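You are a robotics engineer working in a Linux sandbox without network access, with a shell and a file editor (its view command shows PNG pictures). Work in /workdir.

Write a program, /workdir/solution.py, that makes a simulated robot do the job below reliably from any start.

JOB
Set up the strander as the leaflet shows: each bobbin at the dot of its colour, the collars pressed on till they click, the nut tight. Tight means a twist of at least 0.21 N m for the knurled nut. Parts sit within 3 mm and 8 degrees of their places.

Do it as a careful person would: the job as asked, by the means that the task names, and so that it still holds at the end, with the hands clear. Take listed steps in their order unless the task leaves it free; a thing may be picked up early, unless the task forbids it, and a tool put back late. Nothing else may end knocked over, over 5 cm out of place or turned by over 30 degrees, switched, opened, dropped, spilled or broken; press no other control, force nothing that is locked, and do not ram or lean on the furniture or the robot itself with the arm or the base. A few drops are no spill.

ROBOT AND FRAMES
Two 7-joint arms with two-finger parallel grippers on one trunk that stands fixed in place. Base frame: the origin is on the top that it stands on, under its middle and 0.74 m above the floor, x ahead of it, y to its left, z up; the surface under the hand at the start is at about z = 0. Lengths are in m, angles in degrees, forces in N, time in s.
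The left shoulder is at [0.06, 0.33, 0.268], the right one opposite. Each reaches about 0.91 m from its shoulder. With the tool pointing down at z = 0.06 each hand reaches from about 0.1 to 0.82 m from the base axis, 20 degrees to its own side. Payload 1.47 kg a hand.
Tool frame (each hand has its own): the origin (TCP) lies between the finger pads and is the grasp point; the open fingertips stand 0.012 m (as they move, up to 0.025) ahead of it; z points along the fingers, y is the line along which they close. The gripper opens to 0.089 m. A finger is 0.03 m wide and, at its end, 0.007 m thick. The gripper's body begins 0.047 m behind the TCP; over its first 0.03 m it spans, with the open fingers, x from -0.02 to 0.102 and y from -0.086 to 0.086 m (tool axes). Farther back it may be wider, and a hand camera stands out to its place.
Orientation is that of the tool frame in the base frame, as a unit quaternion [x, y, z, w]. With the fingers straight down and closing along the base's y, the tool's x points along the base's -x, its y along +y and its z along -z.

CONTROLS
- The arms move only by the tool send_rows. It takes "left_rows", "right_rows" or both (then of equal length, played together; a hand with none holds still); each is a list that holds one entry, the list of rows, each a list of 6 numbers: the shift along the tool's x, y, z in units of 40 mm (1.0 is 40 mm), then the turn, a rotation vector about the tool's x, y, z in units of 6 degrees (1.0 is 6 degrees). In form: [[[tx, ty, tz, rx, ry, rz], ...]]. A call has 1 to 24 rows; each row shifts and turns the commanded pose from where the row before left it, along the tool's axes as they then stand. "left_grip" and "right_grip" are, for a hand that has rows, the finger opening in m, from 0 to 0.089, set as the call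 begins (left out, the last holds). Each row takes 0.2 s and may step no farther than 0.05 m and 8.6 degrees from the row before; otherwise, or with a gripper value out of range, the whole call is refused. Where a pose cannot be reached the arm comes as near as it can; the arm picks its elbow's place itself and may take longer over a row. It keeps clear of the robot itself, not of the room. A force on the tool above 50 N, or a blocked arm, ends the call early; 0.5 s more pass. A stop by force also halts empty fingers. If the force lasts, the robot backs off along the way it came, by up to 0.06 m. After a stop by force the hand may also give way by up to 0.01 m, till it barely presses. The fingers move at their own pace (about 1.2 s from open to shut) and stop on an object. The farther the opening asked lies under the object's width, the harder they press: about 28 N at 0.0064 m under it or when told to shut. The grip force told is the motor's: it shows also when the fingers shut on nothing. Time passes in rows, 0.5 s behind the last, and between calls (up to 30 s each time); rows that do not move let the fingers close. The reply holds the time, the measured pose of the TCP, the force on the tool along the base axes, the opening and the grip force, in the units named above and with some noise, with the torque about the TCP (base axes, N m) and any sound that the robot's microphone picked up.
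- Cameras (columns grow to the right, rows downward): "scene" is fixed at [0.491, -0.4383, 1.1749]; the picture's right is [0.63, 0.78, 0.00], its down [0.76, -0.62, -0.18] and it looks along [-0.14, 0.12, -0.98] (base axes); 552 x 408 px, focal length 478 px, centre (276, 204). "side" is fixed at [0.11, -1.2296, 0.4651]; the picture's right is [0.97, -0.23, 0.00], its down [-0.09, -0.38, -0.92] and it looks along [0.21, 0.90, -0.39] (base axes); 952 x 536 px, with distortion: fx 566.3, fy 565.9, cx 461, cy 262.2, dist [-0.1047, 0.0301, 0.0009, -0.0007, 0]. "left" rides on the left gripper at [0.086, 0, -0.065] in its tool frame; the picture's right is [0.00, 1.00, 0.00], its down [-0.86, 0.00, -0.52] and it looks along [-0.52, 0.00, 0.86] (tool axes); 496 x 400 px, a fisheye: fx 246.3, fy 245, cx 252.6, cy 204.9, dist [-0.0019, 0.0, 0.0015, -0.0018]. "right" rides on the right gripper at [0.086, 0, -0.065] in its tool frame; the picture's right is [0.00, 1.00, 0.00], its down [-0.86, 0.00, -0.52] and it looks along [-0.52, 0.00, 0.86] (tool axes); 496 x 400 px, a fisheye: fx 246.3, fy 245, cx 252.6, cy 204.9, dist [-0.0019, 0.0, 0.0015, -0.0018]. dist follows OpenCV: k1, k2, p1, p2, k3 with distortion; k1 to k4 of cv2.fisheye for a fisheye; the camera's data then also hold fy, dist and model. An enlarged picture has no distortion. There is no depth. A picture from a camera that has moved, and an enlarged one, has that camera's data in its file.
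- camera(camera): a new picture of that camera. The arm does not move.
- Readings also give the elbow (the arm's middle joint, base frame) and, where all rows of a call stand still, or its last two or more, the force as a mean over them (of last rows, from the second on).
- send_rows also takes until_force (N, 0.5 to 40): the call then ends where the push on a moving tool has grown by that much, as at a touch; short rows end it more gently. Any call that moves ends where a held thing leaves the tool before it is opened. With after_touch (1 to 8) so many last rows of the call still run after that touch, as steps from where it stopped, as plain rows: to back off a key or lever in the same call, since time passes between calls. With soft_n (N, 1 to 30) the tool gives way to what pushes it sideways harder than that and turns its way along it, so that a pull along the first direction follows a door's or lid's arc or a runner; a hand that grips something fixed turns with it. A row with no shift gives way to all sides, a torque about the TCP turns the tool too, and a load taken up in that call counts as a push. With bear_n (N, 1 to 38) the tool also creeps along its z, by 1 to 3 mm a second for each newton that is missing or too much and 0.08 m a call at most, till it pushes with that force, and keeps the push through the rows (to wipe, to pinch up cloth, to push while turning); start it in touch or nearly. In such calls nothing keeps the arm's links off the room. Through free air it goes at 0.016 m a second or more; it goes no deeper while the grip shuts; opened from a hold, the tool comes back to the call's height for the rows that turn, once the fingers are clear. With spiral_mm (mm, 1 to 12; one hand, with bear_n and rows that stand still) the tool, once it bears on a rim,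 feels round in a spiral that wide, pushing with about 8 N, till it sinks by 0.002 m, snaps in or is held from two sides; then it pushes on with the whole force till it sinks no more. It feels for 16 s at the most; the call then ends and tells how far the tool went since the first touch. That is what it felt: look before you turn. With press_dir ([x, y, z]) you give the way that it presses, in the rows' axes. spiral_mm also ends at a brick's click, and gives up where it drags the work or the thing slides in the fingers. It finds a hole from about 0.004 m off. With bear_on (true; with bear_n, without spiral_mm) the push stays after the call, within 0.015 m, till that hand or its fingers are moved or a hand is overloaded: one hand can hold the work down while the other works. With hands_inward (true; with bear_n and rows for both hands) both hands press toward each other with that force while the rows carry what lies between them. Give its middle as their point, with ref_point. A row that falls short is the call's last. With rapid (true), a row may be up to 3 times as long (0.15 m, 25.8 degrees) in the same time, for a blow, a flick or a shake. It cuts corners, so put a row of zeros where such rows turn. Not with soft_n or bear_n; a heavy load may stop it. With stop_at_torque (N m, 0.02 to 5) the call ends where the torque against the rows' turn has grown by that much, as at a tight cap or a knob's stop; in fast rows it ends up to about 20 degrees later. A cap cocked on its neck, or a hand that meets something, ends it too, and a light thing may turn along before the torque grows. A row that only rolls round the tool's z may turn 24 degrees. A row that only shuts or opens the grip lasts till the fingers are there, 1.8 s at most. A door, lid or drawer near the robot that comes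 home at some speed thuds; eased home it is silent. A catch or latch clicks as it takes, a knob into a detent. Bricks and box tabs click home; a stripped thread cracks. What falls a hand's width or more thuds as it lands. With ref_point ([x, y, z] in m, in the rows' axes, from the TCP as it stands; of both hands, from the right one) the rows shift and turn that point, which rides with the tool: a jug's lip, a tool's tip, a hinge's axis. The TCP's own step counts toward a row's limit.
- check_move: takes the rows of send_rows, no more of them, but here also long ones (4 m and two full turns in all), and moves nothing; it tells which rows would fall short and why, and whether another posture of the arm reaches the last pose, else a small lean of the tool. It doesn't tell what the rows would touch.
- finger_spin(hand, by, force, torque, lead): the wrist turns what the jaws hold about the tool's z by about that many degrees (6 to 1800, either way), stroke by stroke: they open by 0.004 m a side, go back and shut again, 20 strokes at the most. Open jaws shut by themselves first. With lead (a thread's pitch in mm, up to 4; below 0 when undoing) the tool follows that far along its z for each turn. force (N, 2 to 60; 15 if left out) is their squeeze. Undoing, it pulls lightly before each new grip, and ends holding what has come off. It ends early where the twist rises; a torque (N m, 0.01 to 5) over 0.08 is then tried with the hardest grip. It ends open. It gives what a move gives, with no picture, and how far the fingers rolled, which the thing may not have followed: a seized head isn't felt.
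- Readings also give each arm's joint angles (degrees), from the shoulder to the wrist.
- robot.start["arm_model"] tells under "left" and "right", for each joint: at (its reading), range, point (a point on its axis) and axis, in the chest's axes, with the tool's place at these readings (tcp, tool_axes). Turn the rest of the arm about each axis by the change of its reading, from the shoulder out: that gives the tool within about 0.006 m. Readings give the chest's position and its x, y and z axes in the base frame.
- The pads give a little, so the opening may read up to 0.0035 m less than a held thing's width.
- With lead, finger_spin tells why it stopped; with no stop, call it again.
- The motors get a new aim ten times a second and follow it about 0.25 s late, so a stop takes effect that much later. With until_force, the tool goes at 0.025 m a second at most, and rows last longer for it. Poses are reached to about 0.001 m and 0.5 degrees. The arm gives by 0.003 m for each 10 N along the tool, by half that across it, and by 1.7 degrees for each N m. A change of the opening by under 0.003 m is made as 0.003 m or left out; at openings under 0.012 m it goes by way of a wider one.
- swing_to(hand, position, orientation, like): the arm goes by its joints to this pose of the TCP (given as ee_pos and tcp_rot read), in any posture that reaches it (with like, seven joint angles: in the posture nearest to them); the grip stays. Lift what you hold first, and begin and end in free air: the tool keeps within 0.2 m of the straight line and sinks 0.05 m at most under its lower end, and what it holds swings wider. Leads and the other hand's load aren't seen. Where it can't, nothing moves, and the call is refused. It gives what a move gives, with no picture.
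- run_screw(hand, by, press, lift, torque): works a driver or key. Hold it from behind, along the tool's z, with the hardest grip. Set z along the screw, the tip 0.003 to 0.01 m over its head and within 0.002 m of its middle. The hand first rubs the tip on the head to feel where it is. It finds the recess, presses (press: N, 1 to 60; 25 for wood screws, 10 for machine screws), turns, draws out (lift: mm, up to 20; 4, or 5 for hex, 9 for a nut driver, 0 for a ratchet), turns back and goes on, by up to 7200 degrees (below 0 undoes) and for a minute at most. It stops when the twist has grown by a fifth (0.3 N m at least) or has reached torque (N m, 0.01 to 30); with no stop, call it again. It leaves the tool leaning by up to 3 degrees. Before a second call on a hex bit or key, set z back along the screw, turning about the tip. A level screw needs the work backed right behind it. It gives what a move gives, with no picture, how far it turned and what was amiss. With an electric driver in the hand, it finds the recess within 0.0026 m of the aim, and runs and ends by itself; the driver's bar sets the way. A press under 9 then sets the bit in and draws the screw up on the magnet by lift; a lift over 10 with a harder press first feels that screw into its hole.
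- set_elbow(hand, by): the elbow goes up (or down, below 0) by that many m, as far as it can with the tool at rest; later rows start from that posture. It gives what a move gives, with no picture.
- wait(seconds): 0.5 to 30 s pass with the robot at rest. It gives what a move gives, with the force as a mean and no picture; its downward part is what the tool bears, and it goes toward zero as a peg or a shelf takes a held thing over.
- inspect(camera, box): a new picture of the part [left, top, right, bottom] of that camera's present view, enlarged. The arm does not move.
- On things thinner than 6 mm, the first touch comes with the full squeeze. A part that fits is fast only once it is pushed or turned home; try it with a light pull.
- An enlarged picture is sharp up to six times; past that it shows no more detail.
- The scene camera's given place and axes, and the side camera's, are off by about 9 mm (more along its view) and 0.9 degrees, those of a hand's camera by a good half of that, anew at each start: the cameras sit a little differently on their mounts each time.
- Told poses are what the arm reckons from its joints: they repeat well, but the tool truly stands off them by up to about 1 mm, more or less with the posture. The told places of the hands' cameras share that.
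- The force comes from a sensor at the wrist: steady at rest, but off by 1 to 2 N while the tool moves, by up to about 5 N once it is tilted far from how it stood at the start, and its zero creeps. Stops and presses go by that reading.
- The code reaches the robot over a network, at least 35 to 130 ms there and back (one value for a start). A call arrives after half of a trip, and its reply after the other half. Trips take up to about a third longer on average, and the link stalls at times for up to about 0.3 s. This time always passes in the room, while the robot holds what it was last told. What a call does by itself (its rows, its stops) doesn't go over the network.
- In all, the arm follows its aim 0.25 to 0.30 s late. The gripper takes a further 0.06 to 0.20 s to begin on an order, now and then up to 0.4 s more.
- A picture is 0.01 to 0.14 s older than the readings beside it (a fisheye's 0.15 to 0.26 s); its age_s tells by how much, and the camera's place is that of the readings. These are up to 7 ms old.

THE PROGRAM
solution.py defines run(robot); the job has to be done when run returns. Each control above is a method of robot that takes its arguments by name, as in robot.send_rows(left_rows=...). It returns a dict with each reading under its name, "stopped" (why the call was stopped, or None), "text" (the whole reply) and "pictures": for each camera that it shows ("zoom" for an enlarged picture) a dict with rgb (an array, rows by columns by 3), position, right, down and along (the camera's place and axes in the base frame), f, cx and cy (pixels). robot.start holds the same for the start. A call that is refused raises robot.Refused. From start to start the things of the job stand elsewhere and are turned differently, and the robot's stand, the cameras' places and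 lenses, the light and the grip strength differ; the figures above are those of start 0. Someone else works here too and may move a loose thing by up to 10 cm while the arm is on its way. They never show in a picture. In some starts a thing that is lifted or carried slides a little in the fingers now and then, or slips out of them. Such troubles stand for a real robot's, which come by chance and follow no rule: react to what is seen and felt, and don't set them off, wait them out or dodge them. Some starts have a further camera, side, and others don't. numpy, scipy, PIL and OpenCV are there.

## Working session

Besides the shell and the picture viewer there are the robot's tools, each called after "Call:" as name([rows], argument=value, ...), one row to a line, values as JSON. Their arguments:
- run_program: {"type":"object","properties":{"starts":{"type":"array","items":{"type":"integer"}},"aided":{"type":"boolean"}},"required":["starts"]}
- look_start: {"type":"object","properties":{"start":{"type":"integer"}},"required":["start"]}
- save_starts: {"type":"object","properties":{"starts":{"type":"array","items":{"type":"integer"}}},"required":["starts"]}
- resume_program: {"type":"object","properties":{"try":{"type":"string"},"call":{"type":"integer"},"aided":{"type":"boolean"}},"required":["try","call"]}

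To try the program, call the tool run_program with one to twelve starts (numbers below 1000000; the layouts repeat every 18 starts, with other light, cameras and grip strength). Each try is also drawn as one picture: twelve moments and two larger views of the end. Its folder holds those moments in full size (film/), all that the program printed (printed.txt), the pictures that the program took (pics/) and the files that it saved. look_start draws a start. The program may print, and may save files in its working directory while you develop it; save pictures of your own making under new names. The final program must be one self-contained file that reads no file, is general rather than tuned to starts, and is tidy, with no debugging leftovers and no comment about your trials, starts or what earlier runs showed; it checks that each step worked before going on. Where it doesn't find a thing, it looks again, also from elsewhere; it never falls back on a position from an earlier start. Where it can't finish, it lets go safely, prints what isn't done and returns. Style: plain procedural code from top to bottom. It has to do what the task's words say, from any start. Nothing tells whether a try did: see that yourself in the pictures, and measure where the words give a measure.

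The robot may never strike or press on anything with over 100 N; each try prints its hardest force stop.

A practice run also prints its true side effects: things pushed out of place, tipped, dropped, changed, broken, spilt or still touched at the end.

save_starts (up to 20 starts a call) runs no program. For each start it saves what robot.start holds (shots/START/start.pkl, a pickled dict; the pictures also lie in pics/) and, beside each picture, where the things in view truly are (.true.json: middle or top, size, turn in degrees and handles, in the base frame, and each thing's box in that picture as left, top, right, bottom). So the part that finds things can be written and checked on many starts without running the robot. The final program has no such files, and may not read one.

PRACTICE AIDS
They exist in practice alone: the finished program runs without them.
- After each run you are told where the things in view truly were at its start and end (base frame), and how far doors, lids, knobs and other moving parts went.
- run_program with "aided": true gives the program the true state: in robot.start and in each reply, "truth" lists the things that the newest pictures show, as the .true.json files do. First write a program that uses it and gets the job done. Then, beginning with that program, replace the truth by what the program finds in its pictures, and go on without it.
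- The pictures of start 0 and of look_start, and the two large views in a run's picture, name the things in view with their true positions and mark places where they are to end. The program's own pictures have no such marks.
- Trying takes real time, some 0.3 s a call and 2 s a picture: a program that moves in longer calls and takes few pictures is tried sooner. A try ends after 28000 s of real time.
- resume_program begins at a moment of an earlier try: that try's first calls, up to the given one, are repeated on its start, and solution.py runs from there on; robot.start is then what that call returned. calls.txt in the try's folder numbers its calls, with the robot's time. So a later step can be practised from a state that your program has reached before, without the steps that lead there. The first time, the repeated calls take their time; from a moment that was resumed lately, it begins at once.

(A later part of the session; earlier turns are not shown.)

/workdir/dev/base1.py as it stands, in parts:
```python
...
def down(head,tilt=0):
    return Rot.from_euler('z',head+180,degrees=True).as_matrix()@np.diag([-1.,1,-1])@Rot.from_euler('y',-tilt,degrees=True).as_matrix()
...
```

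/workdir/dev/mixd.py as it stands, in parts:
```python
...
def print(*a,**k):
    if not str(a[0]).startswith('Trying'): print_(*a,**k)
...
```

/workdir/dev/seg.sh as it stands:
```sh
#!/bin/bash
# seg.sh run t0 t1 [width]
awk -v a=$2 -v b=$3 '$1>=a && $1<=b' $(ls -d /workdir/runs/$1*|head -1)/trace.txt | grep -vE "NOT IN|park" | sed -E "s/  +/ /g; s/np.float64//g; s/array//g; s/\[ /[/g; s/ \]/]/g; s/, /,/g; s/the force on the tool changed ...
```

Call:
run_program(starts=[361,362,364,365,367,368,369,372,373,374,375,377])

```text
start 361: the program ran to its end; ended at 1209 s after 824 calls; force stops 0; side effects: none; picture: runs/047_start361/film.png
truly, at the start (base frame, m): red core bobbin middle [0.441, -0.085, 0.025], turned -133.0 degrees; blue core bobbin middle [0.202, -0.136, 0.025], turned 94.0 degrees; yellow core bobbin middle [0.245, -0.01, 0.025], turned -175.0 degrees; green core bobbin middle [0.449, 0.056, 0.025], turned 80.0 degrees; brown core bobbin middle [0.146, -0.014, 0.025], turned 58.0 degrees; white core bobbin middle [0.343, 0.008, 0.025], turned 166.0 degrees; lay plate middle [0.544, -0.598, 0.009], turned -35.0 degrees; die bridge middle [0.085, -0.631, 0.008], turned -63.0 degrees; closing die middle [0.304, -0.736, 0.011], turned 6.0 degrees; locking collar middle [0.278, -0.424, 0.008], turned 153.0 degrees; locking collar middle [0.211, -0.49, 0.008], turned 104.0 degrees; locking collar middle [0.28, -0.552, 0.008], turned 164.0 degrees; locking collar middle [0.474, -0.319, 0.008], turned -24.0 degrees; locking collar middle [0.383, -0.486, 0.008], turned -16.0 degrees; locking collar middle [0.39, -0.621, 0.008], turned -134.0 degrees; knurled nut middle [0.463, -0.712, 0.011], turned 118.0 degrees
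truly, at the end (base frame, m): red core bobbin middle [0.237, -0.249, 0.065], turned -133.0 degrees; blue core bobbin middle [0.281, -0.327, 0.065], turned 64.0 degrees; yellow core bobbin middle [0.369, -0.326, 0.065], turned -175.0 degrees; green core bobbin middle [0.412, -0.25, 0.065], turned 65.0 degrees; brown core bobbin middle [0.368, -0.174, 0.065], turned 58.0 degrees; white core bobbin middle [0.281, -0.174, 0.065], turned 135.0 degrees; lay plate middle [0.325, -0.25, 0.134], turned -30.0 degrees; die bridge middle [0.326, -0.25, 0.193], turned -90.0 degrees; closing die middle [0.326, -0.25, 0.203], turned 7.0 degrees; locking collar middle [0.369, -0.174, 0.099], turned 168.0 degrees; locking collar middle [0.413, -0.25, 0.099], turned 104.0 degrees; locking collar middle [0.281, -0.174, 0.099], turned -166.0 degrees; locking collar middle [0.369, -0.326, 0.099], turned -39.0 degrees; locking collar middle [0.281, -0.326, 0.099], turned -17.0 degrees; locking collar middle [0.237, -0.25, 0.099], turned -134.0 degrees; knurled nut middle [0.325, -0.25, 0.153], turned 101.0 degrees
The strander is set up.
real 959 s, robot 1209 s

start 362: the program ran to its end; ended at 1353 s after 845 calls; force stops 0; side effects: none; picture: runs/047_start362/film.png
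truly, at the start (base frame, m): red core bobbin middle [0.421, 0.155, 0.025], turned 151.0 degrees; blue core bobbin middle [0.233, 0.125, 0.025], turned -145.0 degrees; yellow core bobbin middle [0.347, 0.313, 0.025], turned -119.0 degrees; green core bobbin middle [0.586, 0.277, 0.025], turned -120.0 degrees; brown core bobbin middle [0.219, 0.272, 0.025], turned 3.0 degrees; white core bobbin middle [0.333, 0.212, 0.025], turned -117.0 degrees; lay plate middle [0.451, -0.234, 0.009], turned 11.0 degrees; die bridge middle [0.327, -0.555, 0.008], turned -157.0 degrees; closing die middle [0.363, -0.426, 0.011], turned -140.0 degrees; locking collar middle [0.184, -0.094, 0.008], turned 123.0 degrees; locking collar middle [0.184, -0.269, 0.008], turned 37.0 degrees; locking collar middle [0.29, -0.369, 0.008], turned 172.0 degrees; locking collar middle [0.304, -0.238, 0.008], turned 160.0 degrees; locking collar middle [0.297, -0.294, 0.008], turned 149.0 degrees; locking collar middle [0.353, -0.298, 0.008], turned 145.0 degrees; knurled nut middle [0.488, -0.346, 0.011], turned 22.0 degrees
truly, at the end (base frame, m): red core bobbin middle [0.237, -0.051, 0.065], turned 120.0 degrees; blue core bobbin middle [0.282, -0.126, 0.065], turned -145.0 degrees; yellow core bobbin middle [0.369, -0.126, 0.065], turned -134.0 degrees; green core bobbin middle [0.413, -0.05, 0.065], turned -90.0 degrees; brown core bobbin middle [0.369, 0.026, 0.065], turned 3.0 degrees; white core bobbin middle [0.281, 0.026, 0.065], turned -87.0 degrees; lay plate middle [0.325, -0.05, 0.134], turned 30.0 degrees; die bridge middle [0.326, -0.05, 0.193], turned -90.0 degrees; closing die middle [0.326, -0.05, 0.203], turned -140.0 degrees; locking collar middle [0.369, -0.126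, 0.099], turned 123.0 degrees; locking collar middle [0.369, 0.026, 0.099], turned 38.0 degrees; locking collar middle [0.281, -0.126, 0.099], turned 173.0 degrees; locking collar middle [0.413, -0.05, 0.099], turned 160.0 degrees; locking collar middle [0.237, -0.05, 0.099], turned 150.0 degrees; locking collar middle [0.281, 0.026, 0.099], turned 161.0 degrees; knurled nut middle [0.325, -0.05, 0.153], turned 5.0 degrees
Trying again: the red bobbin is not where it was.
The strander is set up.
real 1054 s, robot 1353 s

start 364: the program ran to its end; ended at 1315 s after 861 calls; force stops 0; side effects: none; picture: runs/047_start364/film.png
truly, at the start (base frame, m): red core bobbin middle [0.464, 0.332, 0.025], turned -177.0 degrees; blue core bobbin middle [0.182, 0.145, 0.025], turned -166.0 degrees; yellow core bobbin middle [0.237, 0.234, 0.025], turned 106.0 degrees; green core bobbin middle [0.433, 0.424, 0.025], turned 148.0 degrees; brown core bobbin middle [0.283, 0.373, 0.025], turned 121.0 degrees; white core bobbin middle [0.381, 0.301, 0.025], turned -33.0 degrees; lay plate middle [0.434, -0.216, 0.009], turned -86.0 degrees; die bridge middle [0.277, -0.42, 0.008], turned -160.0 degrees; closing die middle [0.432, -0.116, 0.011], turned -4.0 degrees; locking collar middle [0.211, -0.176, 0.008], turned -157.0 degrees; locking collar middle [0.21, -0.222, 0.008], turned 178.0 degrees; locking collar middle [0.315, -0.313, 0.008], turned 160.0 degrees; locking collar middle [0.413, -0.055, 0.008], turned 44.0 degrees; locking collar middle [0.351, -0.24, 0.008], turned 160.0 degrees; locking collar middle [0.267, -0.313, 0.008], turned -126.0 degrees; knurled nut middle [0.552, -0.318, 0.011], turned -36.0 degrees
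truly, at the end (base frame, m): red core bobbin middle [0.237, 0.05, 0.065], turned 153.0 degrees; blue core bobbin middle [0.281, -0.026, 0.065], turned -136.0 degrees; yellow core bobbin middle [0.369, -0.026, 0.065], turned 91.0 degrees; green core bobbin middle [0.413, 0.05, 0.065], turned 164.0 degrees; brown core bobbin middle [0.368, 0.126, 0.065], turned 121.0 degrees; white core bobbin middle [0.281, 0.126, 0.065], turned -76.0 degrees; lay plate middle [0.325, 0.05, 0.134], turned -89.0 degrees; die bridge middle [0.325, 0.05, 0.193], turned -90.0 degrees; closing die middle [0.325, 0.051, 0.203], turned -4.0 degrees; locking collar middle [0.281, -0.026, 0.099], turned -156.0 degrees; locking collar middle [0.413, 0.05, 0.099], turned 178.0 degrees; locking collar middle [0.237, 0.05, 0.099], turned 160.0 degrees; locking collar middle [0.369, 0.126, 0.099], turned -75.0 degrees; locking collar middle [0.281, 0.126, 0.099], turned 160.0 degrees; locking collar middle [0.369, -0.026, 0.099], turned -109.0 degrees; knurled nut middle [0.325, 0.05, 0.153], turned -54.0 degrees
Trying again: the left hand was stopped in row 10 (left hand): the held thing left the tool; the commanded pose is now the measured one.
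The strander is set up.
real 1058 s, robot 1315 s

start 365: the program ran to its end; ended at 1359 s after 875 calls; force stops 0; side effects: none; picture: runs/047_start365/film.png
truly, at the start (base frame, m): red core bobbin middle [0.436, 0.15, 0.025], turned 158.0 degrees; blue core bobbin middle [0.199, 0.329, 0.025], turned -147.0 degrees; yellow core bobbin middle [0.412, 0.353, 0.025], turned -176.0 degrees; green core bobbin middle [0.429, 0.439, 0.025], turned 106.0 degrees; brown core bobbin middle [0.149, 0.436, 0.025], turned -109.0 degrees; white core bobbin middle [0.334, 0.289, 0.025], turned 163.0 degrees; lay plate middle [0.488, -0.191, 0.009], turned 65.0 degrees; die bridge middle [0.164, 0.05, 0.008], turned 99.0 degrees; closing die middle [0.167, -0.299, 0.011], turned -172.0 degrees; locking collar middle [0.39, -0.167, 0.008], turned -165.0 degrees; locking collar middle [0.202, -0.157, 0.008], turned -172.0 degrees; locking collar middle [0.27, -0.241, 0.008], turned -165.0 degrees; locking collar middle [0.237, -0.107, 0.008], turned 172.0 degrees; locking collar middle [0.311, -0.188, 0.008], turned -171.0 degrees; locking collar middle [0.449, -0.324, 0.008], turned 19.0 degrees; knurled nut middle [0.347, -0.338, 0.011], turned 46.0 degrees
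truly, at the end (base frame, m): red core bobbin middle [0.238, 0.05, 0.065], turned 143.0 degrees; blue core bobbin middle [0.281, -0.026, 0.065], turned 62.0 degrees; yellow core bobbin middle [0.369, -0.026, 0.065], turned -176.0 degrees; green core bobbin middle [0.413, 0.05, 0.065], turned 121.0 degrees; brown core bobbin middle [0.368, 0.126, 0.065], turned -140.0 degrees; white core bobbin middle [0.282, 0.126, 0.065], turned -167.0 degrees; lay plate middle [0.325, 0.05, 0.134], turned 90.0 degrees; die bridge middle [0.156, 0.101, 0.008], turned 97.0 degrees; closing die middle [0.167, -0.299, 0.011], turned -172.0 degrees; locking collar middle [0.281, 0.126, 0.099], turned -165.0 degrees; locking collar middle [0.413, 0.05, 0.099], turned -169.0 degrees; locking collar middle [0.369, -0.026, 0.099], turned -166.0 degrees; locking collar middle [0.369, 0.126, 0.099], turned -143.0 degrees; locking collar middle [0.237, 0.05, 0.099], turned -171.0 degrees; locking collar middle [0.281, -0.026, 0.099], turned 34.0 degrees; knurled nut middle [0.325, 0.05, 0.153], turned 27.0 degrees
Trying again: the left hand falls short.
Trying again: the left hand was stopped in row 2 (left hand): the held thing left the tool; the commanded pose is now the measured one.
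py", line 1763, in assemble
    mount(seat)
    ~~~~~^^^^^^
  File "solution.py", line 1845, in g
    r = f(*a, **k)
  File "solution.py", line 1873, in mount
    return _mount(seat)
  File "solution.py", line 1698, in mount
    hand = fill(seat)
  File "solution.py", line 1681, in fill
    part = find(seat)
  File "solution.py", line 1845, in g
    r = f(*a, **k)
  File "solution.py", line 1360, in find
    part, seen = fallen[0], examine(fallen[0])
                            ~~~~~~~^^^^^^^^^^^
  File "solution.py", line 1189, in examine
    sureness, seen = pose_in(close_up(hand, middle, radius), part)
                     ~~~~~~~^^^^^^^^^^^^^^^^^^^^^^^^^^^^^^^^^^^^^^
  File "solution.py", line 1845, in g
    r = f(*a, **k)
  File "solution.py", line 658, in pose_in
    rough = [fit_pose(view, new_part(part.kind, foot, yaw, part.colour, pitch), 0.002)
             ~~~~~~~~^^^^^^^^^^^^^^^^^^^^^^^^^^^^^^^^^^^^^^^^^^^^^^^^^^^^^^^^^^^^^^^^^
  File "solution.py", line 1894, in fit_pose
    r = _fit_pose(*a); _L['fit'] = (None, round(float(r[0]), 2)); return r
  File "solution.py", line 635, in fit_pose
    edges, start = whole_outline(part.kind, (view.position - origin) @ axes), np.r_[part.foot, part.yaw]
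                   ~~~~~~~~~~~~~^^^^^^^^^^^^^^^^^^^^^^^^^^^^^^^^^^^^^^^^^^^^
  File "solution.py", line 312, in whole_outline
    underside = (min(radius, shape.barrels[0][0]), shape.height - z)
                             ~~~~~~~~~~~~~^^^
IndexError: list index out of range

real 1036 s, robot 1359 s

start 367: the program ran to its end; ended at 1486 s after 917 calls; force stops 0; side effects: none; picture: runs/047_start367/film.png
truly, at the start (base frame, m): red core bobbin middle [0.545, 0.342, 0.025], turned 169.0 degrees; blue core bobbin middle [0.107, 0.153, 0.025], turned -117.0 degrees; yellow core bobbin middle [0.27, 0.258, 0.025], turned 171.0 degrees; green core bobbin middle [0.389, 0.383, 0.025], turned 171.0 degrees; brown core bobbin middle [0.284, 0.371, 0.025], turned 104.0 degrees; white core bobbin middle [0.378, 0.251, 0.025], turned 94.0 degrees; lay plate middle [0.53, -0.253, 0.009], turned -78.0 degrees; die bridge middle [0.141, -0.13, 0.008], turned 81.0 degrees; closing die middle [0.301, -0.456, 0.011], turned -52.0 degrees; locking collar middle [0.252, -0.147, 0.008], turned -126.0 degrees; locking collar middle [0.307, -0.199, 0.008], turned 143.0 degrees; locking collar middle [0.258, -0.316, 0.008], turned -171.0 degrees; locking collar middle [0.306, -0.138, 0.008], turned -180.0 degrees; locking collar middle [0.257, -0.237, 0.008], turned -162.0 degrees; locking collar middle [0.397, -0.235, 0.008], turned 105.0 degrees; knurled nut middle [0.498, -0.371, 0.011], turned 46.0 degrees
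truly, at the end (base frame, m): red core bobbin middle [0.238, 0.05, 0.065], turned 4.0 degrees; blue core bobbin middle [0.282, -0.026, 0.065], turned 153.0 degrees; yellow core bobbin middle [0.369, -0.026, 0.065], turned 171.0 degrees; green core bobbin middle [0.414, 0.05, 0.065], turned -174.0 degrees; brown core bobbin middle [0.369, 0.126, 0.065], turned 104.0 degrees; white core bobbin middle [0.281, 0.126, 0.065], turned 94.0 degrees; lay plate middle [0.325, 0.05, 0.134], turned -91.0 degrees; die bridge middle [0.325, 0.05, 0.193], turned 90.0 degrees; closing die middle [0.325, 0.05, 0.203], turned -52.0 degrees; locking collar middle [0.369, -0.026, 0.099], turned -112.0 degrees; locking collar middle [0.237, 0.05, 0.099], turned 143.0 degrees; locking collar middle [0.413, 0.05, 0.099], turned -171.0 degrees; locking collar middle [0.369, 0.126, 0.099], turned -180.0 degrees; locking collar middle [0.281, -0.026, 0.099], turned -177.0 degrees; locking collar middle [0.281, 0.126, 0.099], turned 105.0 degrees; knurled nut middle [0.325, 0.05, 0.153], turned 28.0 degrees
The strander is set up.
real 1174 s, robot 1486 s

start 368: the program ran to its end; ended at 1361 s after 863 calls; force stops 0; side effects: none; picture: runs/047_start368/film.png
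truly, at the start (base frame, m): red core bobbin middle [0.463, 0.207, 0.025], turned -163.0 degrees; blue core bobbin middle [0.123, 0.238, 0.025], turned 16.0 degrees; yellow core bobbin middle [0.332, 0.491, 0.025], turned -111.0 degrees; green core bobbin middle [0.493, 0.482, 0.025], turned 37.0 degrees; brown core bobbin middle [0.131, 0.459, 0.025], turned 152.0 degrees; white core bobbin middle [0.381, 0.322, 0.025], turned 153.0 degrees; lay plate middle [0.465, -0.129, 0.009], turned -109.0 degrees; die bridge middle [0.227, -0.275, 0.008], turned -94.0 degrees; closing die middle [0.099, -0.098, 0.011], turned 143.0 degrees; locking collar middle [0.23, -0.085, 0.008], turned 160.0 degrees; locking collar middle [0.293, -0.146, 0.008], turned -168.0 degrees; locking collar middle [0.361, -0.257, 0.008], turned 111.0 degrees; locking collar middle [0.478, 0.022, 0.008], turned -176.0 degrees; locking collar middle [0.322, -0.201, 0.008], turned 121.0 degrees; locking collar middle [0.288, -0.257, 0.008], turned -161.0 degrees; knurled nut middle [0.471, -0.254, 0.011], turned 152.0 degrees
truly, at the end (base frame, m): red core bobbin middle [0.238, 0.1, 0.065], turned 152.0 degrees; blue core bobbin middle [0.282, 0.024, 0.065], turned -73.0 degrees; yellow core bobbin middle [0.369, 0.023, 0.065], turned -125.0 degrees; green core bobbin middle [0.412, 0.1, 0.065], turned 52.0 degrees; brown core bobbin middle [0.369, 0.176, 0.065], turned 107.0 degrees; white core bobbin middle [0.281, 0.176, 0.065], turned 138.0 degrees; lay plate middle [0.325, 0.1, 0.134], turned -90.0 degrees; die bridge middle [0.325, 0.099, 0.193], turned -90.0 degrees; closing die middle [0.325, 0.099, 0.203], turned 142.0 degrees; locking collar middle [0.413, 0.1, 0.099], turned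 160.0 degrees; locking collar middle [0.369, 0.024, 0.099], turned -168.0 degrees; locking collar middle [0.281, 0.176, 0.099], turned 110.0 degrees; locking collar middle [0.369, 0.176, 0.099], turned -176.0 degrees; locking collar middle [0.281, 0.024, 0.099], turned 151.0 degrees; locking collar middle [0.237, 0.1, 0.099], turned -159.0 degrees; knurled nut middle [0.325, 0.1, 0.153], turned 137.0 degrees
The strander is set up.
real 1064 s, robot 1361 s

start 369: the program ran to its end; ended at 1521 s after 994 calls; force stops 0; side effects: none; picture: runs/047_start369/film.png
truly, at the start (base frame, m): red core bobbin middle [0.444, 0.415, 0.025], turned 65.0 degrees; blue core bobbin middle [0.207, 0.364, 0.025], turned 58.0 degrees; yellow core bobbin middle [0.204, 0.53, 0.025], turned -168.0 degrees; green core bobbin middle [0.446, 0.658, 0.025], turned -73.0 degrees; brown core bobbin middle [0.117, 0.643, 0.025], turned 30.0 degrees; white core bobbin middle [0.327, 0.533, 0.025], turned -13.0 degrees; lay plate middle [0.072, 0.133, 0.009], turned -121.0 degrees; die bridge middle [0.299, -0.246, 0.008], turned 158.0 degrees; closing die middle [0.239, -0.086, 0.011], turned 129.0 degrees; locking collar middle [0.462, 0.158, 0.008], turned 81.0 degrees; locking collar middle [0.353, 0.051, 0.008], turned 159.0 degrees; locking collar middle [0.416, -0.029, 0.008], turned -107.0 degrees; locking collar middle [0.466, 0.053, 0.008], turned 80.0 degrees; locking collar middle [0.309, -0.004, 0.008], turned -146.0 degrees; locking collar middle [0.372, -0.132, 0.008], turned 1.0 degrees; knurled nut middle [0.572, -0.05, 0.011], turned -5.0 degrees
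truly, at the end (base frame, m): red core bobbin middle [0.238, 0.25, 0.065], turned 20.0 degrees; blue core bobbin middle [0.281, 0.174, 0.065], turned 178.0 degrees; yellow core bobbin middle [0.369, 0.174, 0.065], turned -168.0 degrees; green core bobbin middle [0.413, 0.249, 0.065], turned 38.0 degrees; brown core bobbin middle [0.369, 0.326, 0.065], turned 15.0 degrees; white core bobbin middle [0.282, 0.326, 0.065], turned -43.0 degrees; lay plate middle [0.325, 0.25, 0.134], turned -90.0 degrees; die bridge middle [0.326, 0.25, 0.193], turned -90.0 degrees; closing die middle [0.326, 0.249, 0.203], turned 129.0 degrees; locking collar middle [0.237, 0.25, 0.099], turned 80.0 degrees; locking collar middle [0.413, 0.25, 0.099], turned 156.0 degrees; locking collar middle [0.281, 0.326, 0.099], turned -121.0 degrees; locking collar middle [0.369, 0.326, 0.099], turned 119.0 degrees; locking collar middle [0.369, 0.174, 0.099], turned -145.0 degrees; locking collar middle [0.281, 0.174, 0.099], turned 29.0 degrees; knurled nut middle [0.325, 0.25, 0.153], turned -14.0 degrees
Trying again: the left hand was stopped in row 6 (left hand): the held thing left the tool; the commanded pose is now the measured one.
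Trying again: the left hand was stopped in row 2 (left hand): the held thing left the tool; the commanded pose is now the measured one.
Trying again: the left hand was stopped in row 5 (left hand): the held thing left the tool; the commanded pose is now the measured one.
Trying again: the left hand was stopped in row 2 (left hand): the held thing left the tool; the commanded pose is now the measured one.
The strander is set up.
real 1207 s, robot 1521 s

start 372: the program ran to its end; ended at 7206 s after 4533 calls; force stops 0; side effects: none; picture: runs/047_start372/film.png
truly, at the start (base frame, m): red core bobbin middle [0.44, -0.112, 0.025], turned 168.0 degrees; blue core bobbin middle [0.213, -0.096, 0.025], turned -173.0 degrees; yellow core bobbin middle [0.367, 0.097, 0.025], turned 161.0 degrees; green core bobbin middle [0.43, -0.02, 0.025], turned -96.0 degrees; brown core bobbin middle [0.169, -0.009, 0.025], turned 145.0 degrees; white core bobbin middle [0.325, 0.0, 0.025], turned -123.0 degrees; lay plate middle [0.63, -0.583, 0.009], turned -62.0 degrees; die bridge middle [0.208, -0.746, 0.008], turned 162.0 degrees; closing die middle [0.19, -0.483, 0.011], turned -21.0 degrees; locking collar middle [0.24, -0.371, 0.008], turned -159.0 degrees; locking collar middle [0.315, -0.434, 0.008], turned -142.0 degrees; locking collar middle [0.146, -0.524, 0.008], turned 7.0 degrees; locking collar middle [0.47, -0.341, 0.008], turned -109.0 degrees; locking collar middle [0.371, -0.453, 0.008], turned 157.0 degrees; locking collar middle [0.381, -0.541, 0.008], turned -84.0 degrees; knurled nut middle [0.438, -0.468, 0.011], turned 152.0 degrees
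truly, at the end (base frame, m): red core bobbin middle [0.237, -0.25, 0.065], turned 153.0 degrees; blue core bobbin middle [0.281, -0.327, 0.065], turned 142.0 degrees; yellow core bobbin middle [0.369, -0.327, 0.065], turned 160.0 degrees; green core bobbin middle [0.413, -0.251, 0.065], turned -111.0 degrees; brown core bobbin middle [0.369, -0.175, 0.065], turned 145.0 degrees; white core bobbin middle [0.282, -0.174, 0.065], turned -154.0 degrees; lay plate middle [0.63, -0.583, 0.009], turned -62.0 degrees; die bridge middle [0.208, -0.746, 0.008], turned 162.0 degrees; closing die middle [0.19, -0.483, 0.011], turned -21.0 degrees; locking collar middle [0.413, -0.25, 0.099], turned -101.0 degrees; locking collar middle [0.369, -0.326, 0.099], turned 69.0 degrees; locking collar middle [0.237, -0.25, 0.099], turned 52.0 degrees; locking collar middle [0.425, -0.255, 0.008], turned -105.0 degrees; locking collar middle [0.281, -0.326, 0.099], turned 155.0 degrees; locking collar middle [0.281, -0.174, 0.099], turned -71.0 degrees; knurled nut middle [0.438, -0.468, 0.011], turned 152.0 degrees
Trying again: the fingers missed the collar.
Trying again: the collar is not to be found.
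Trying again: the collar is not to be found.
Trying again: the collar is not to be found.
Trying again: the collar is not to be found.
Trying again: the collar is not to be found.
Trying again: the collar is not to be found.
Trying again: the collar is not to be found.
Trying again: the collar is not to be found.
Giving up: the collar is not to be found. Not done: collar, plate, nut, bridge, die.
real 5961 s, robot 7206 s

start 373: the program ran to its end; ended at 1318 s after 887 calls; force stops 0; side effects: none; picture: runs/047_start373/film.png
truly, at the start (base frame, m): red core bobbin middle [0.436, -0.015, 0.025], turned 79.0 degrees; blue core bobbin middle [0.163, -0.017, 0.025], turned 95.0 degrees; yellow core bobbin middle [0.363, 0.097, 0.025], turned 99.0 degrees; green core bobbin middle [0.588, 0.102, 0.025], turned 173.0 degrees; brown core bobbin middle [0.281, 0.061, 0.025], turned -88.0 degrees; white core bobbin middle [0.429, -0.092, 0.025], turned 100.0 degrees; lay plate middle [0.371, -0.678, 0.009], turned -21.0 degrees; die bridge middle [0.095, -0.59, 0.008], turned -64.0 degrees; closing die middle [0.464, -0.548, 0.011], turned 32.0 degrees; locking collar middle [0.216, -0.335, 0.008], turned 135.0 degrees; locking collar middle [0.215, -0.506, 0.008], turned -180.0 degrees; locking collar middle [0.223, -0.612, 0.008], turned 151.0 degrees; locking collar middle [0.368, -0.44, 0.008], turned -157.0 degrees; locking collar middle [0.339, -0.544, 0.008], turned 172.0 degrees; locking collar middle [0.412, -0.575, 0.008], turned -178.0 degrees; knurled nut middle [0.455, -0.418, 0.011], turned -141.0 degrees
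truly, at the end (base frame, m): red core bobbin middle [0.237, -0.249, 0.065], turned 49.0 degrees; blue core bobbin middle [0.281, -0.326, 0.065], turned 111.0 degrees; yellow core bobbin middle [0.369, -0.326, 0.065], turned 99.0 degrees; green core bobbin middle [0.412, -0.25, 0.065], turned 159.0 degrees; brown core bobbin middle [0.369, -0.174, 0.065], turned -88.0 degrees; white core bobbin middle [0.281, -0.174, 0.065], turned 85.0 degrees; lay plate middle [0.325, -0.25, 0.134], turned -30.0 degrees; die bridge middle [0.325, -0.25, 0.193], turned -90.0 degrees; closing die middle [0.325, -0.25, 0.203], turned 32.0 degrees; locking collar middle [0.369, -0.174, 0.099], turned 122.0 degrees; locking collar middle [0.237, -0.25, 0.099], turned 180.0 degrees; locking collar middle [0.281, -0.174, 0.099], turned 152.0 degrees; locking collar middle [0.413, -0.25, 0.099], turned -157.0 degrees; locking collar middle [0.281, -0.326, 0.099], turned 171.0 degrees; locking collar middle [0.369, -0.326, 0.099], turned -163.0 degrees; knurled nut middle [0.325, -0.25, 0.153], turned -158.0 degrees
The strander is set up.
real 1036 s, robot 1318 s

start 374: the program ran to its end; ended at 1369 s after 860 calls; force stops 0; side effects: none; picture: runs/047_start374/film.png
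truly, at the start (base frame, m): red core bobbin middle [0.41, 0.366, 0.025], turned 100.0 degrees; blue core bobbin middle [0.251, 0.286, 0.025], turned -151.0 degrees; yellow core bobbin middle [0.247, 0.482, 0.025], turned 0.0 degrees; green core bobbin middle [0.371, 0.516, 0.025], turned 10.0 degrees; brown core bobbin middle [0.205, 0.393, 0.025], turned 20.0 degrees; white core bobbin middle [0.314, 0.364, 0.025], turned 179.0 degrees; lay plate middle [0.433, -0.376, 0.009], turned -72.0 degrees; die bridge middle [0.127, 0.112, 0.008], turned 103.0 degrees; closing die middle [0.075, -0.077, 0.011], turned -143.0 degrees; locking collar middle [0.242, -0.106, 0.008], turned -135.0 degrees; locking collar middle [0.208, -0.172, 0.008], turned 155.0 degrees; locking collar middle [0.313, -0.145, 0.008], turned 90.0 degrees; locking collar middle [0.39, -0.1, 0.008], turned -46.0 degrees; locking collar middle [0.291, -0.082, 0.008], turned -19.0 degrees; locking collar middle [0.323, -0.235, 0.008], turned -55.0 degrees; knurled nut middle [0.462, -0.282, 0.011], turned 125.0 degrees
truly, at the end (base frame, m): red core bobbin middle [0.237, 0.101, 0.065], turned 71.0 degrees; blue core bobbin middle [0.281, 0.024, 0.065], turned -166.0 degrees; yellow core bobbin middle [0.369, 0.024, 0.065], turned 0.0 degrees; green core bobbin middle [0.413, 0.099, 0.065], turned 10.0 degrees; brown core bobbin middle [0.369, 0.176, 0.065], turned 5.0 degrees; white core bobbin middle [0.281, 0.176, 0.065], turned 179.0 degrees; lay plate middle [0.325, 0.1, 0.134], turned -90.0 degrees; die bridge middle [0.325, 0.099, 0.193], turned 90.0 degrees; closing die middle [0.325, 0.099, 0.203], turned -143.0 degrees; locking collar middle [0.281, 0.024, 0.099], turned -120.0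 degrees; locking collar middle [0.369, 0.024, 0.099], turned 155.0 degrees; locking collar middle [0.281, 0.176, 0.099], turned 90.0 degrees; locking collar middle [0.413, 0.1, 0.099], turned -46.0 degrees; locking collar middle [0.369, 0.176, 0.099], turned -19.0 degrees; locking collar middle [0.237, 0.1, 0.099], turned -54.0 degrees; knurled nut middle [0.325, 0.1, 0.153], turned 110.0 degrees
Trying again: the die is not where it was.
The strander is set up.
real 1126 s, robot 1369 s

start 375: the program ran to its end; ended at 1515 s after 1097 calls; force stops 0; side effects: none; picture: runs/047_start375/film.png
truly, at the start (base frame, m): red core bobbin middle [0.716, -0.147, 0.025], turned -70.0 degrees; blue core bobbin middle [0.657, 0.173, 0.025], turned 144.0 degrees; yellow core bobbin middle [0.866, -0.011, 0.025], turned 127.0 degrees; green core bobbin middle [0.795, -0.289, 0.025], turned 172.0 degrees; brown core bobbin middle [0.812, 0.082, 0.025], turned 78.0 degrees; white core bobbin middle [0.796, -0.128, 0.025], turned 88.0 degrees; lay plate middle [0.365, -0.163, 0.009], turned -180.0 degrees; die bridge middle [0.425, 0.179, 0.008], turned -5.0 degrees; closing die middle [0.185, -0.1, 0.011], turned 0.0 degrees; locking collar middle [0.369, -0.066, 0.008], turned 104.0 degrees; locking collar middle [0.262, 0.066, 0.008], turned 71.0 degrees; locking collar middle [0.202, 0.103, 0.008], turned -106.0 degrees; locking collar middle [0.325, -0.018, 0.008], turned 172.0 degrees; locking collar middle [0.272, -0.159, 0.008], turned 105.0 degrees; locking collar middle [0.229, 0.004, 0.008], turned -141.0 degrees; knurled nut middle [0.129, -0.134, 0.011], turned 51.0 degrees
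truly, at the end (base frame, m): red core bobbin middle [0.55, 0.064, 0.065], turned -25.0 degrees; blue core bobbin middle [0.474, 0.019, 0.065], turned 159.0 degrees; yellow core bobbin middle [0.474, -0.069, 0.065], turned 97.0 degrees; green core bobbin middle [0.55, -0.112, 0.065], turned -53.0 degrees; brown core bobbin middle [0.626, -0.069, 0.065], turned 63.0 degrees; white core bobbin middle [0.626, 0.019, 0.065], turned 73.0 degrees; lay plate middle [0.55, -0.025, 0.134], turned -180.0 degrees; die bridge middle [0.55, -0.025, 0.193], turned 0.0 degrees; closing die middle [0.55, -0.024, 0.203], turned 0.0 degrees; locking collar middle [0.626, -0.069, 0.099], turned 104.0 degrees; locking collar middle [0.626, 0.019, 0.099], turned 86.0 degrees; locking collar middle [0.55, 0.063, 0.099], turned -107.0 degrees; locking collar middle [0.474, -0.069, 0.099], turned 173.0 degrees; locking collar middle [0.55, -0.113, 0.099], turned 104.0 degrees; locking collar middle [0.474, 0.019, 0.099], turned -141.0 degrees; knurled nut middle [0.55, -0.025, 0.153], turned 35.0 degrees
The strander is set up.
real 1200 s, robot 1515 s

start 377: the program ran to its end; ended at 1320 s after 819 calls; force stops 0; side effects: none; picture: runs/047_start377/film.png
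truly, at the start (base frame, m): red core bobbin middle [0.435, 0.136, 0.025], turned -73.0 degrees; blue core bobbin middle [0.227, 0.098, 0.025], turned -156.0 degrees; yellow core bobbin middle [0.385, 0.263, 0.025], turned 66.0 degrees; green core bobbin middle [0.494, 0.295, 0.025], turned -132.0 degrees; brown core bobbin middle [0.135, 0.247, 0.025], turned -24.0 degrees; white core bobbin middle [0.258, 0.189, 0.025], turned 151.0 degrees; lay plate middle [0.452, -0.21, 0.009], turned -133.0 degrees; die bridge middle [0.232, -0.512, 0.008], turned 105.0 degrees; closing die middle [0.182, -0.113, 0.011], turned 30.0 degrees; locking collar middle [0.231, -0.263, 0.008], turned -77.0 degrees; locking collar middle [0.275, -0.32, 0.008], turned -177.0 degrees; locking collar middle [0.39, -0.496, 0.008], turned -39.0 degrees; locking collar middle [0.321, -0.281, 0.008], turned -148.0 degrees; locking collar middle [0.327, -0.223, 0.008], turned -148.0 degrees; locking collar middle [0.361, -0.402, 0.008], turned -42.0 degrees; knurled nut middle [0.627, -0.329, 0.011], turned -1.0 degrees
truly, at the end (base frame, m): red core bobbin middle [0.237, -0.05, 0.065], turned -88.0 degrees; blue core bobbin middle [0.281, -0.126, 0.065], turned -156.0 degrees; yellow core bobbin middle [0.368, -0.126, 0.065], turned 66.0 degrees; green core bobbin middle [0.412, -0.05, 0.065], turned -102.0 degrees; brown core bobbin middle [0.369, 0.026, 0.065], turned -9.0 degrees; white core bobbin middle [0.281, 0.026, 0.065], turned 166.0 degrees; lay plate middle [0.325, -0.051, 0.134], turned -150.0 degrees; die bridge middle [0.325, -0.05, 0.193], turned 90.0 degrees; closing die middle [0.325, -0.049, 0.203], turned 60.0 degrees; locking collar middle [0.413, -0.05,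 0.099], turned -77.0 degrees; locking collar middle [0.369, -0.126, 0.099], turned -162.0 degrees; locking collar middle [0.237, -0.05, 0.099], turned -40.0 degrees; locking collar middle [0.281, -0.126, 0.099], turned -134.0 degrees; locking collar middle [0.369, 0.026, 0.099], turned -102.0 degrees; locking collar middle [0.281, 0.026, 0.099], turned -42.0 degrees; knurled nut middle [0.325, -0.05, 0.153], turned -17.0 degrees
The strander is set up.
real 1043 s, robot 1320 s
```

```bash
cd /workdir
t=$(grep -m1 "SETBACK in mount" runs/047_start365/trace.txt | awk '{print $1}'); J=1 dev/seg.sh 047_start365 $(python3 -c "print($t-22)") $(python3 -c "print($t+2)") 200 | tail -18; echo ...; dev/seg.sh 047_start365 $(python3 -c "print($t+2)") 2000 160 | grep -v "send_ . [0-9]* \["| tail -32
```

```text
 352.6 set_e l {'by': 0.15} [0.3002 0.1018 0.2618 14.9629 -5.0929] F [0.1,0.0,-0.5] w 0.0619 J [21,-27,17,136,12,74,47] ['left hand out of reach,approached as far as the arm can: row 1']
 356.3 send_ l 16 [0.1772 0.301 0.2629 14.8183 -0.2272] F [-0.1,0.1,-0.3] w 0.0619 J [15,-79,-1,159,-1,100,30] 
 357.1 send_ l 1 [0.1774 0.301 0.2632 14.8183 -0.2272] F [0.0,-0.1,-0.3] w 0.0619 J [15,-79,-1,159,-1,100,30] 
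 358.1 picture 35 camera left
 358.1 look_at (([0.1759,0.2999,0.]),12)
 358.1 plan ('brown bobbin',([0.1504,0.4364,0.]),'left','cost 5.3',([45.,-20.]),'to',([0.3695,0.1255,0.04]))
 361.4 send_ l 8 [0.1385 0.4253 0.2596 45.0285 -0.1936] F [0.1,0.1,-0.6] w 0.0619 J [-5,-86,-19,158,-19,107,33] 
 362.7 set_e l {'by': 0.15} [0.1388 0.425 0.2595 44.922 -0.3177] F [0.0,0.1,-0.5] w 0.0619 J [-36,-80,-7,160,-7,100,7] ['left hand out of reach,approached as far as the arm can: row 1']
 363.7 send_ l 2 [0.1389 0.4251 0.2118 45.0283 -0.2555] F [0.0,0.0,-0.4] w 0.0619 J [-36,-85,-8,169,-8,96,7] ["left hand out of reach,approached as far as the arm can: row 2 (row 2: the arm would meet
 364.4 send_ l 1 [0.1388 0.425 0.2102 45.0283 -0.2555] F [0.1,0.2,-0.3] w 0.0619 J [-36,-85,-8,169,-8,96,7] ["left hand out of reach,approached as far as the arm can: row 1 (row 1: the arm would meet 
 365.2 send_ l 1 [0.1388 0.425 0.2103 45.0283 -0.2555] F [0.0,0.1,-0.3] w 0.0619 J [-36,-85,-8,169,-8,96,7] ["left hand out of reach,approached as far as the arm can: row 1 (row 1: the arm would meet 
 365.9 send_ l 1 [0.1388 0.425 0.2103 45.0283 -0.2555] F [0.2,-0.1,-0.4] w 0.0619 J [-36,-85,-8,169,-8,96,7] ["left hand out of reach,approached as far as the arm can: row 1 (row 1: the arm would meet
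 365.9 SETBACK in look_at the left hand falls short
 365.9 SETBACK in find the left hand falls short
 365.9 SETBACK in mount the left hand falls short
 365.9 recover 
 365.9 ---- state 6 brown bobbin
 367.2 send_ l 2 [0.1385 0.4249 0.2602 44.9224 0.] F [0.2,0.1,-0.6] w 0.0619 J [-36,-80,-6,160,-6,100,7] 
...
1279.9 send_ r 1 {'right_grip': 0.0} [0.1707 0.0327 0.1955 119.9986 -0.0419] F [0.8,-0.5,-0.1] w 0.0 
1286.1 send_ r 9 {'until_force': 5,'soft_n': 2} [0.1643 0.0389 0.0396 165.2952 0.0147] F [0.7,-1.1,0.7] w 0.0 ["row 9 (right hand): TOUCH
1286.1 lower 0.3 mm
1289.3 send_ r 13 {'bear_n': 5} [0.1552 0.0979 0.0396 165.2952 0.] F [0.6,-4.3,6.7] w 0.0 
1291.0 slide_out 
1291.0 plan ('bridge',([0.1532,0.1092,0.]),'left','cost 0.0',([0.,0.]),'to',([0.3256,0.0497,0.185]))
1306.9 set_e r {'by': 0.15} [0.0226 -0.746 0.3637 264.8101 0.5632] F [0.5,-0.4,-0.3] w 0.0 ['right hand out of reach,approached as far as the arm can: row 1']
1318.1 set_e l {'by': 0.15} [0.3379 0.2618 0.2506 -19.4522 -0.1516] F [1.2,-0.2,-1.1] w 0.0 ['left hand out of reach,approached as far as the arm can: row 1']
1324.2 set_e l {'by': 0.15} [0.146 0.1243 0.1968 -75.2979 -0.1607] F [0.9,-0.4,-1.3] w 0.0 ['left hand out of reach,approached as far as the arm can: row 1']
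1326.7 picture 81 camera left
1326.7 look_at (([0.1532,0.1092,0.]),2)
1326.7 find ('bridge',([0.1562,0.1011,0.]),0)
1326.7 plan ('bridge',([0.1562,0.1011,0.]),'left','cost 0.7',([0.,0.]),'to',([0.3256,0.0497,0.185]))
1328.9 send_ l 1 {'left_grip': 0.052} [0.1487 0.1248 0.1955 -74.7947 -0.1607] F [1.0,-0.2,-1.1] w 0.0521 
1331.2 set_e l {'by': 0.15} [0.1561 0.1013 0.1432 -80.5062 -0.1009] F [1.2,-0.3,-1.1] w 0.0521 ['left hand out of reach,approached as far as the arm can: row 1'
1333.2 picture 82 inspect left
1333.2 measure ('bridge',([-0.6,0.3,0.]),(-80.5),1.0)
1337.8 send_ l 14 {'until_force': 6} [0.1551 0.1013 0.027 -80.5062 -0.1009] F [1.0,-0.3,-1.0] w 0.0521 
1339.4 send_ l 1 {'left_grip': 0.034} [0.155 0.1015 0.027 -80.5062 -0.1009] F [1.3,0.1,-0.8] w 0.0395 
1340.5 SETBACK in take the left hand was row 2 (left hand): the held thing left the tool
1340.5 SETBACK in mount the left hand was row 2 (left hand): the held thing left the tool
1341.6 send_ l 1 {'left_grip': 0.052} [0.1552 0.1018 0.0918 -80.5064 -0.0741] F [1.3,-0.2,-1.0] w 0.0521 
1345.3 set_e l {'by': 0.15} [0.1559 0.0993 0.2636 -75.0463 0.0211] F [1.3,-0.5,-1.2] w 0.0521 ['left hand out of reach,approached as far as the arm can: row 1']
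1347.1 picture 83 camera left
1347.1 look_at (([0.1552,0.1016,0.]),2)
1347.1 recover 
1347.1 ---- state 17 bridge
1353.4 picture 84 inspect left
1353.4 measure ('bridge',None,None,0.33)
1353.4 is_seated ('bridge',False)
1357.5 set_e l {'by': 0.15} [0.1573 0.0774 0.1645 -89.8379 -0.0812] F [1.2,-0.4,-1.3] w 0.0521 ['left hand out of reach,approached as far as the arm can: row 1'
1359.3 picture 85 inspect left
```

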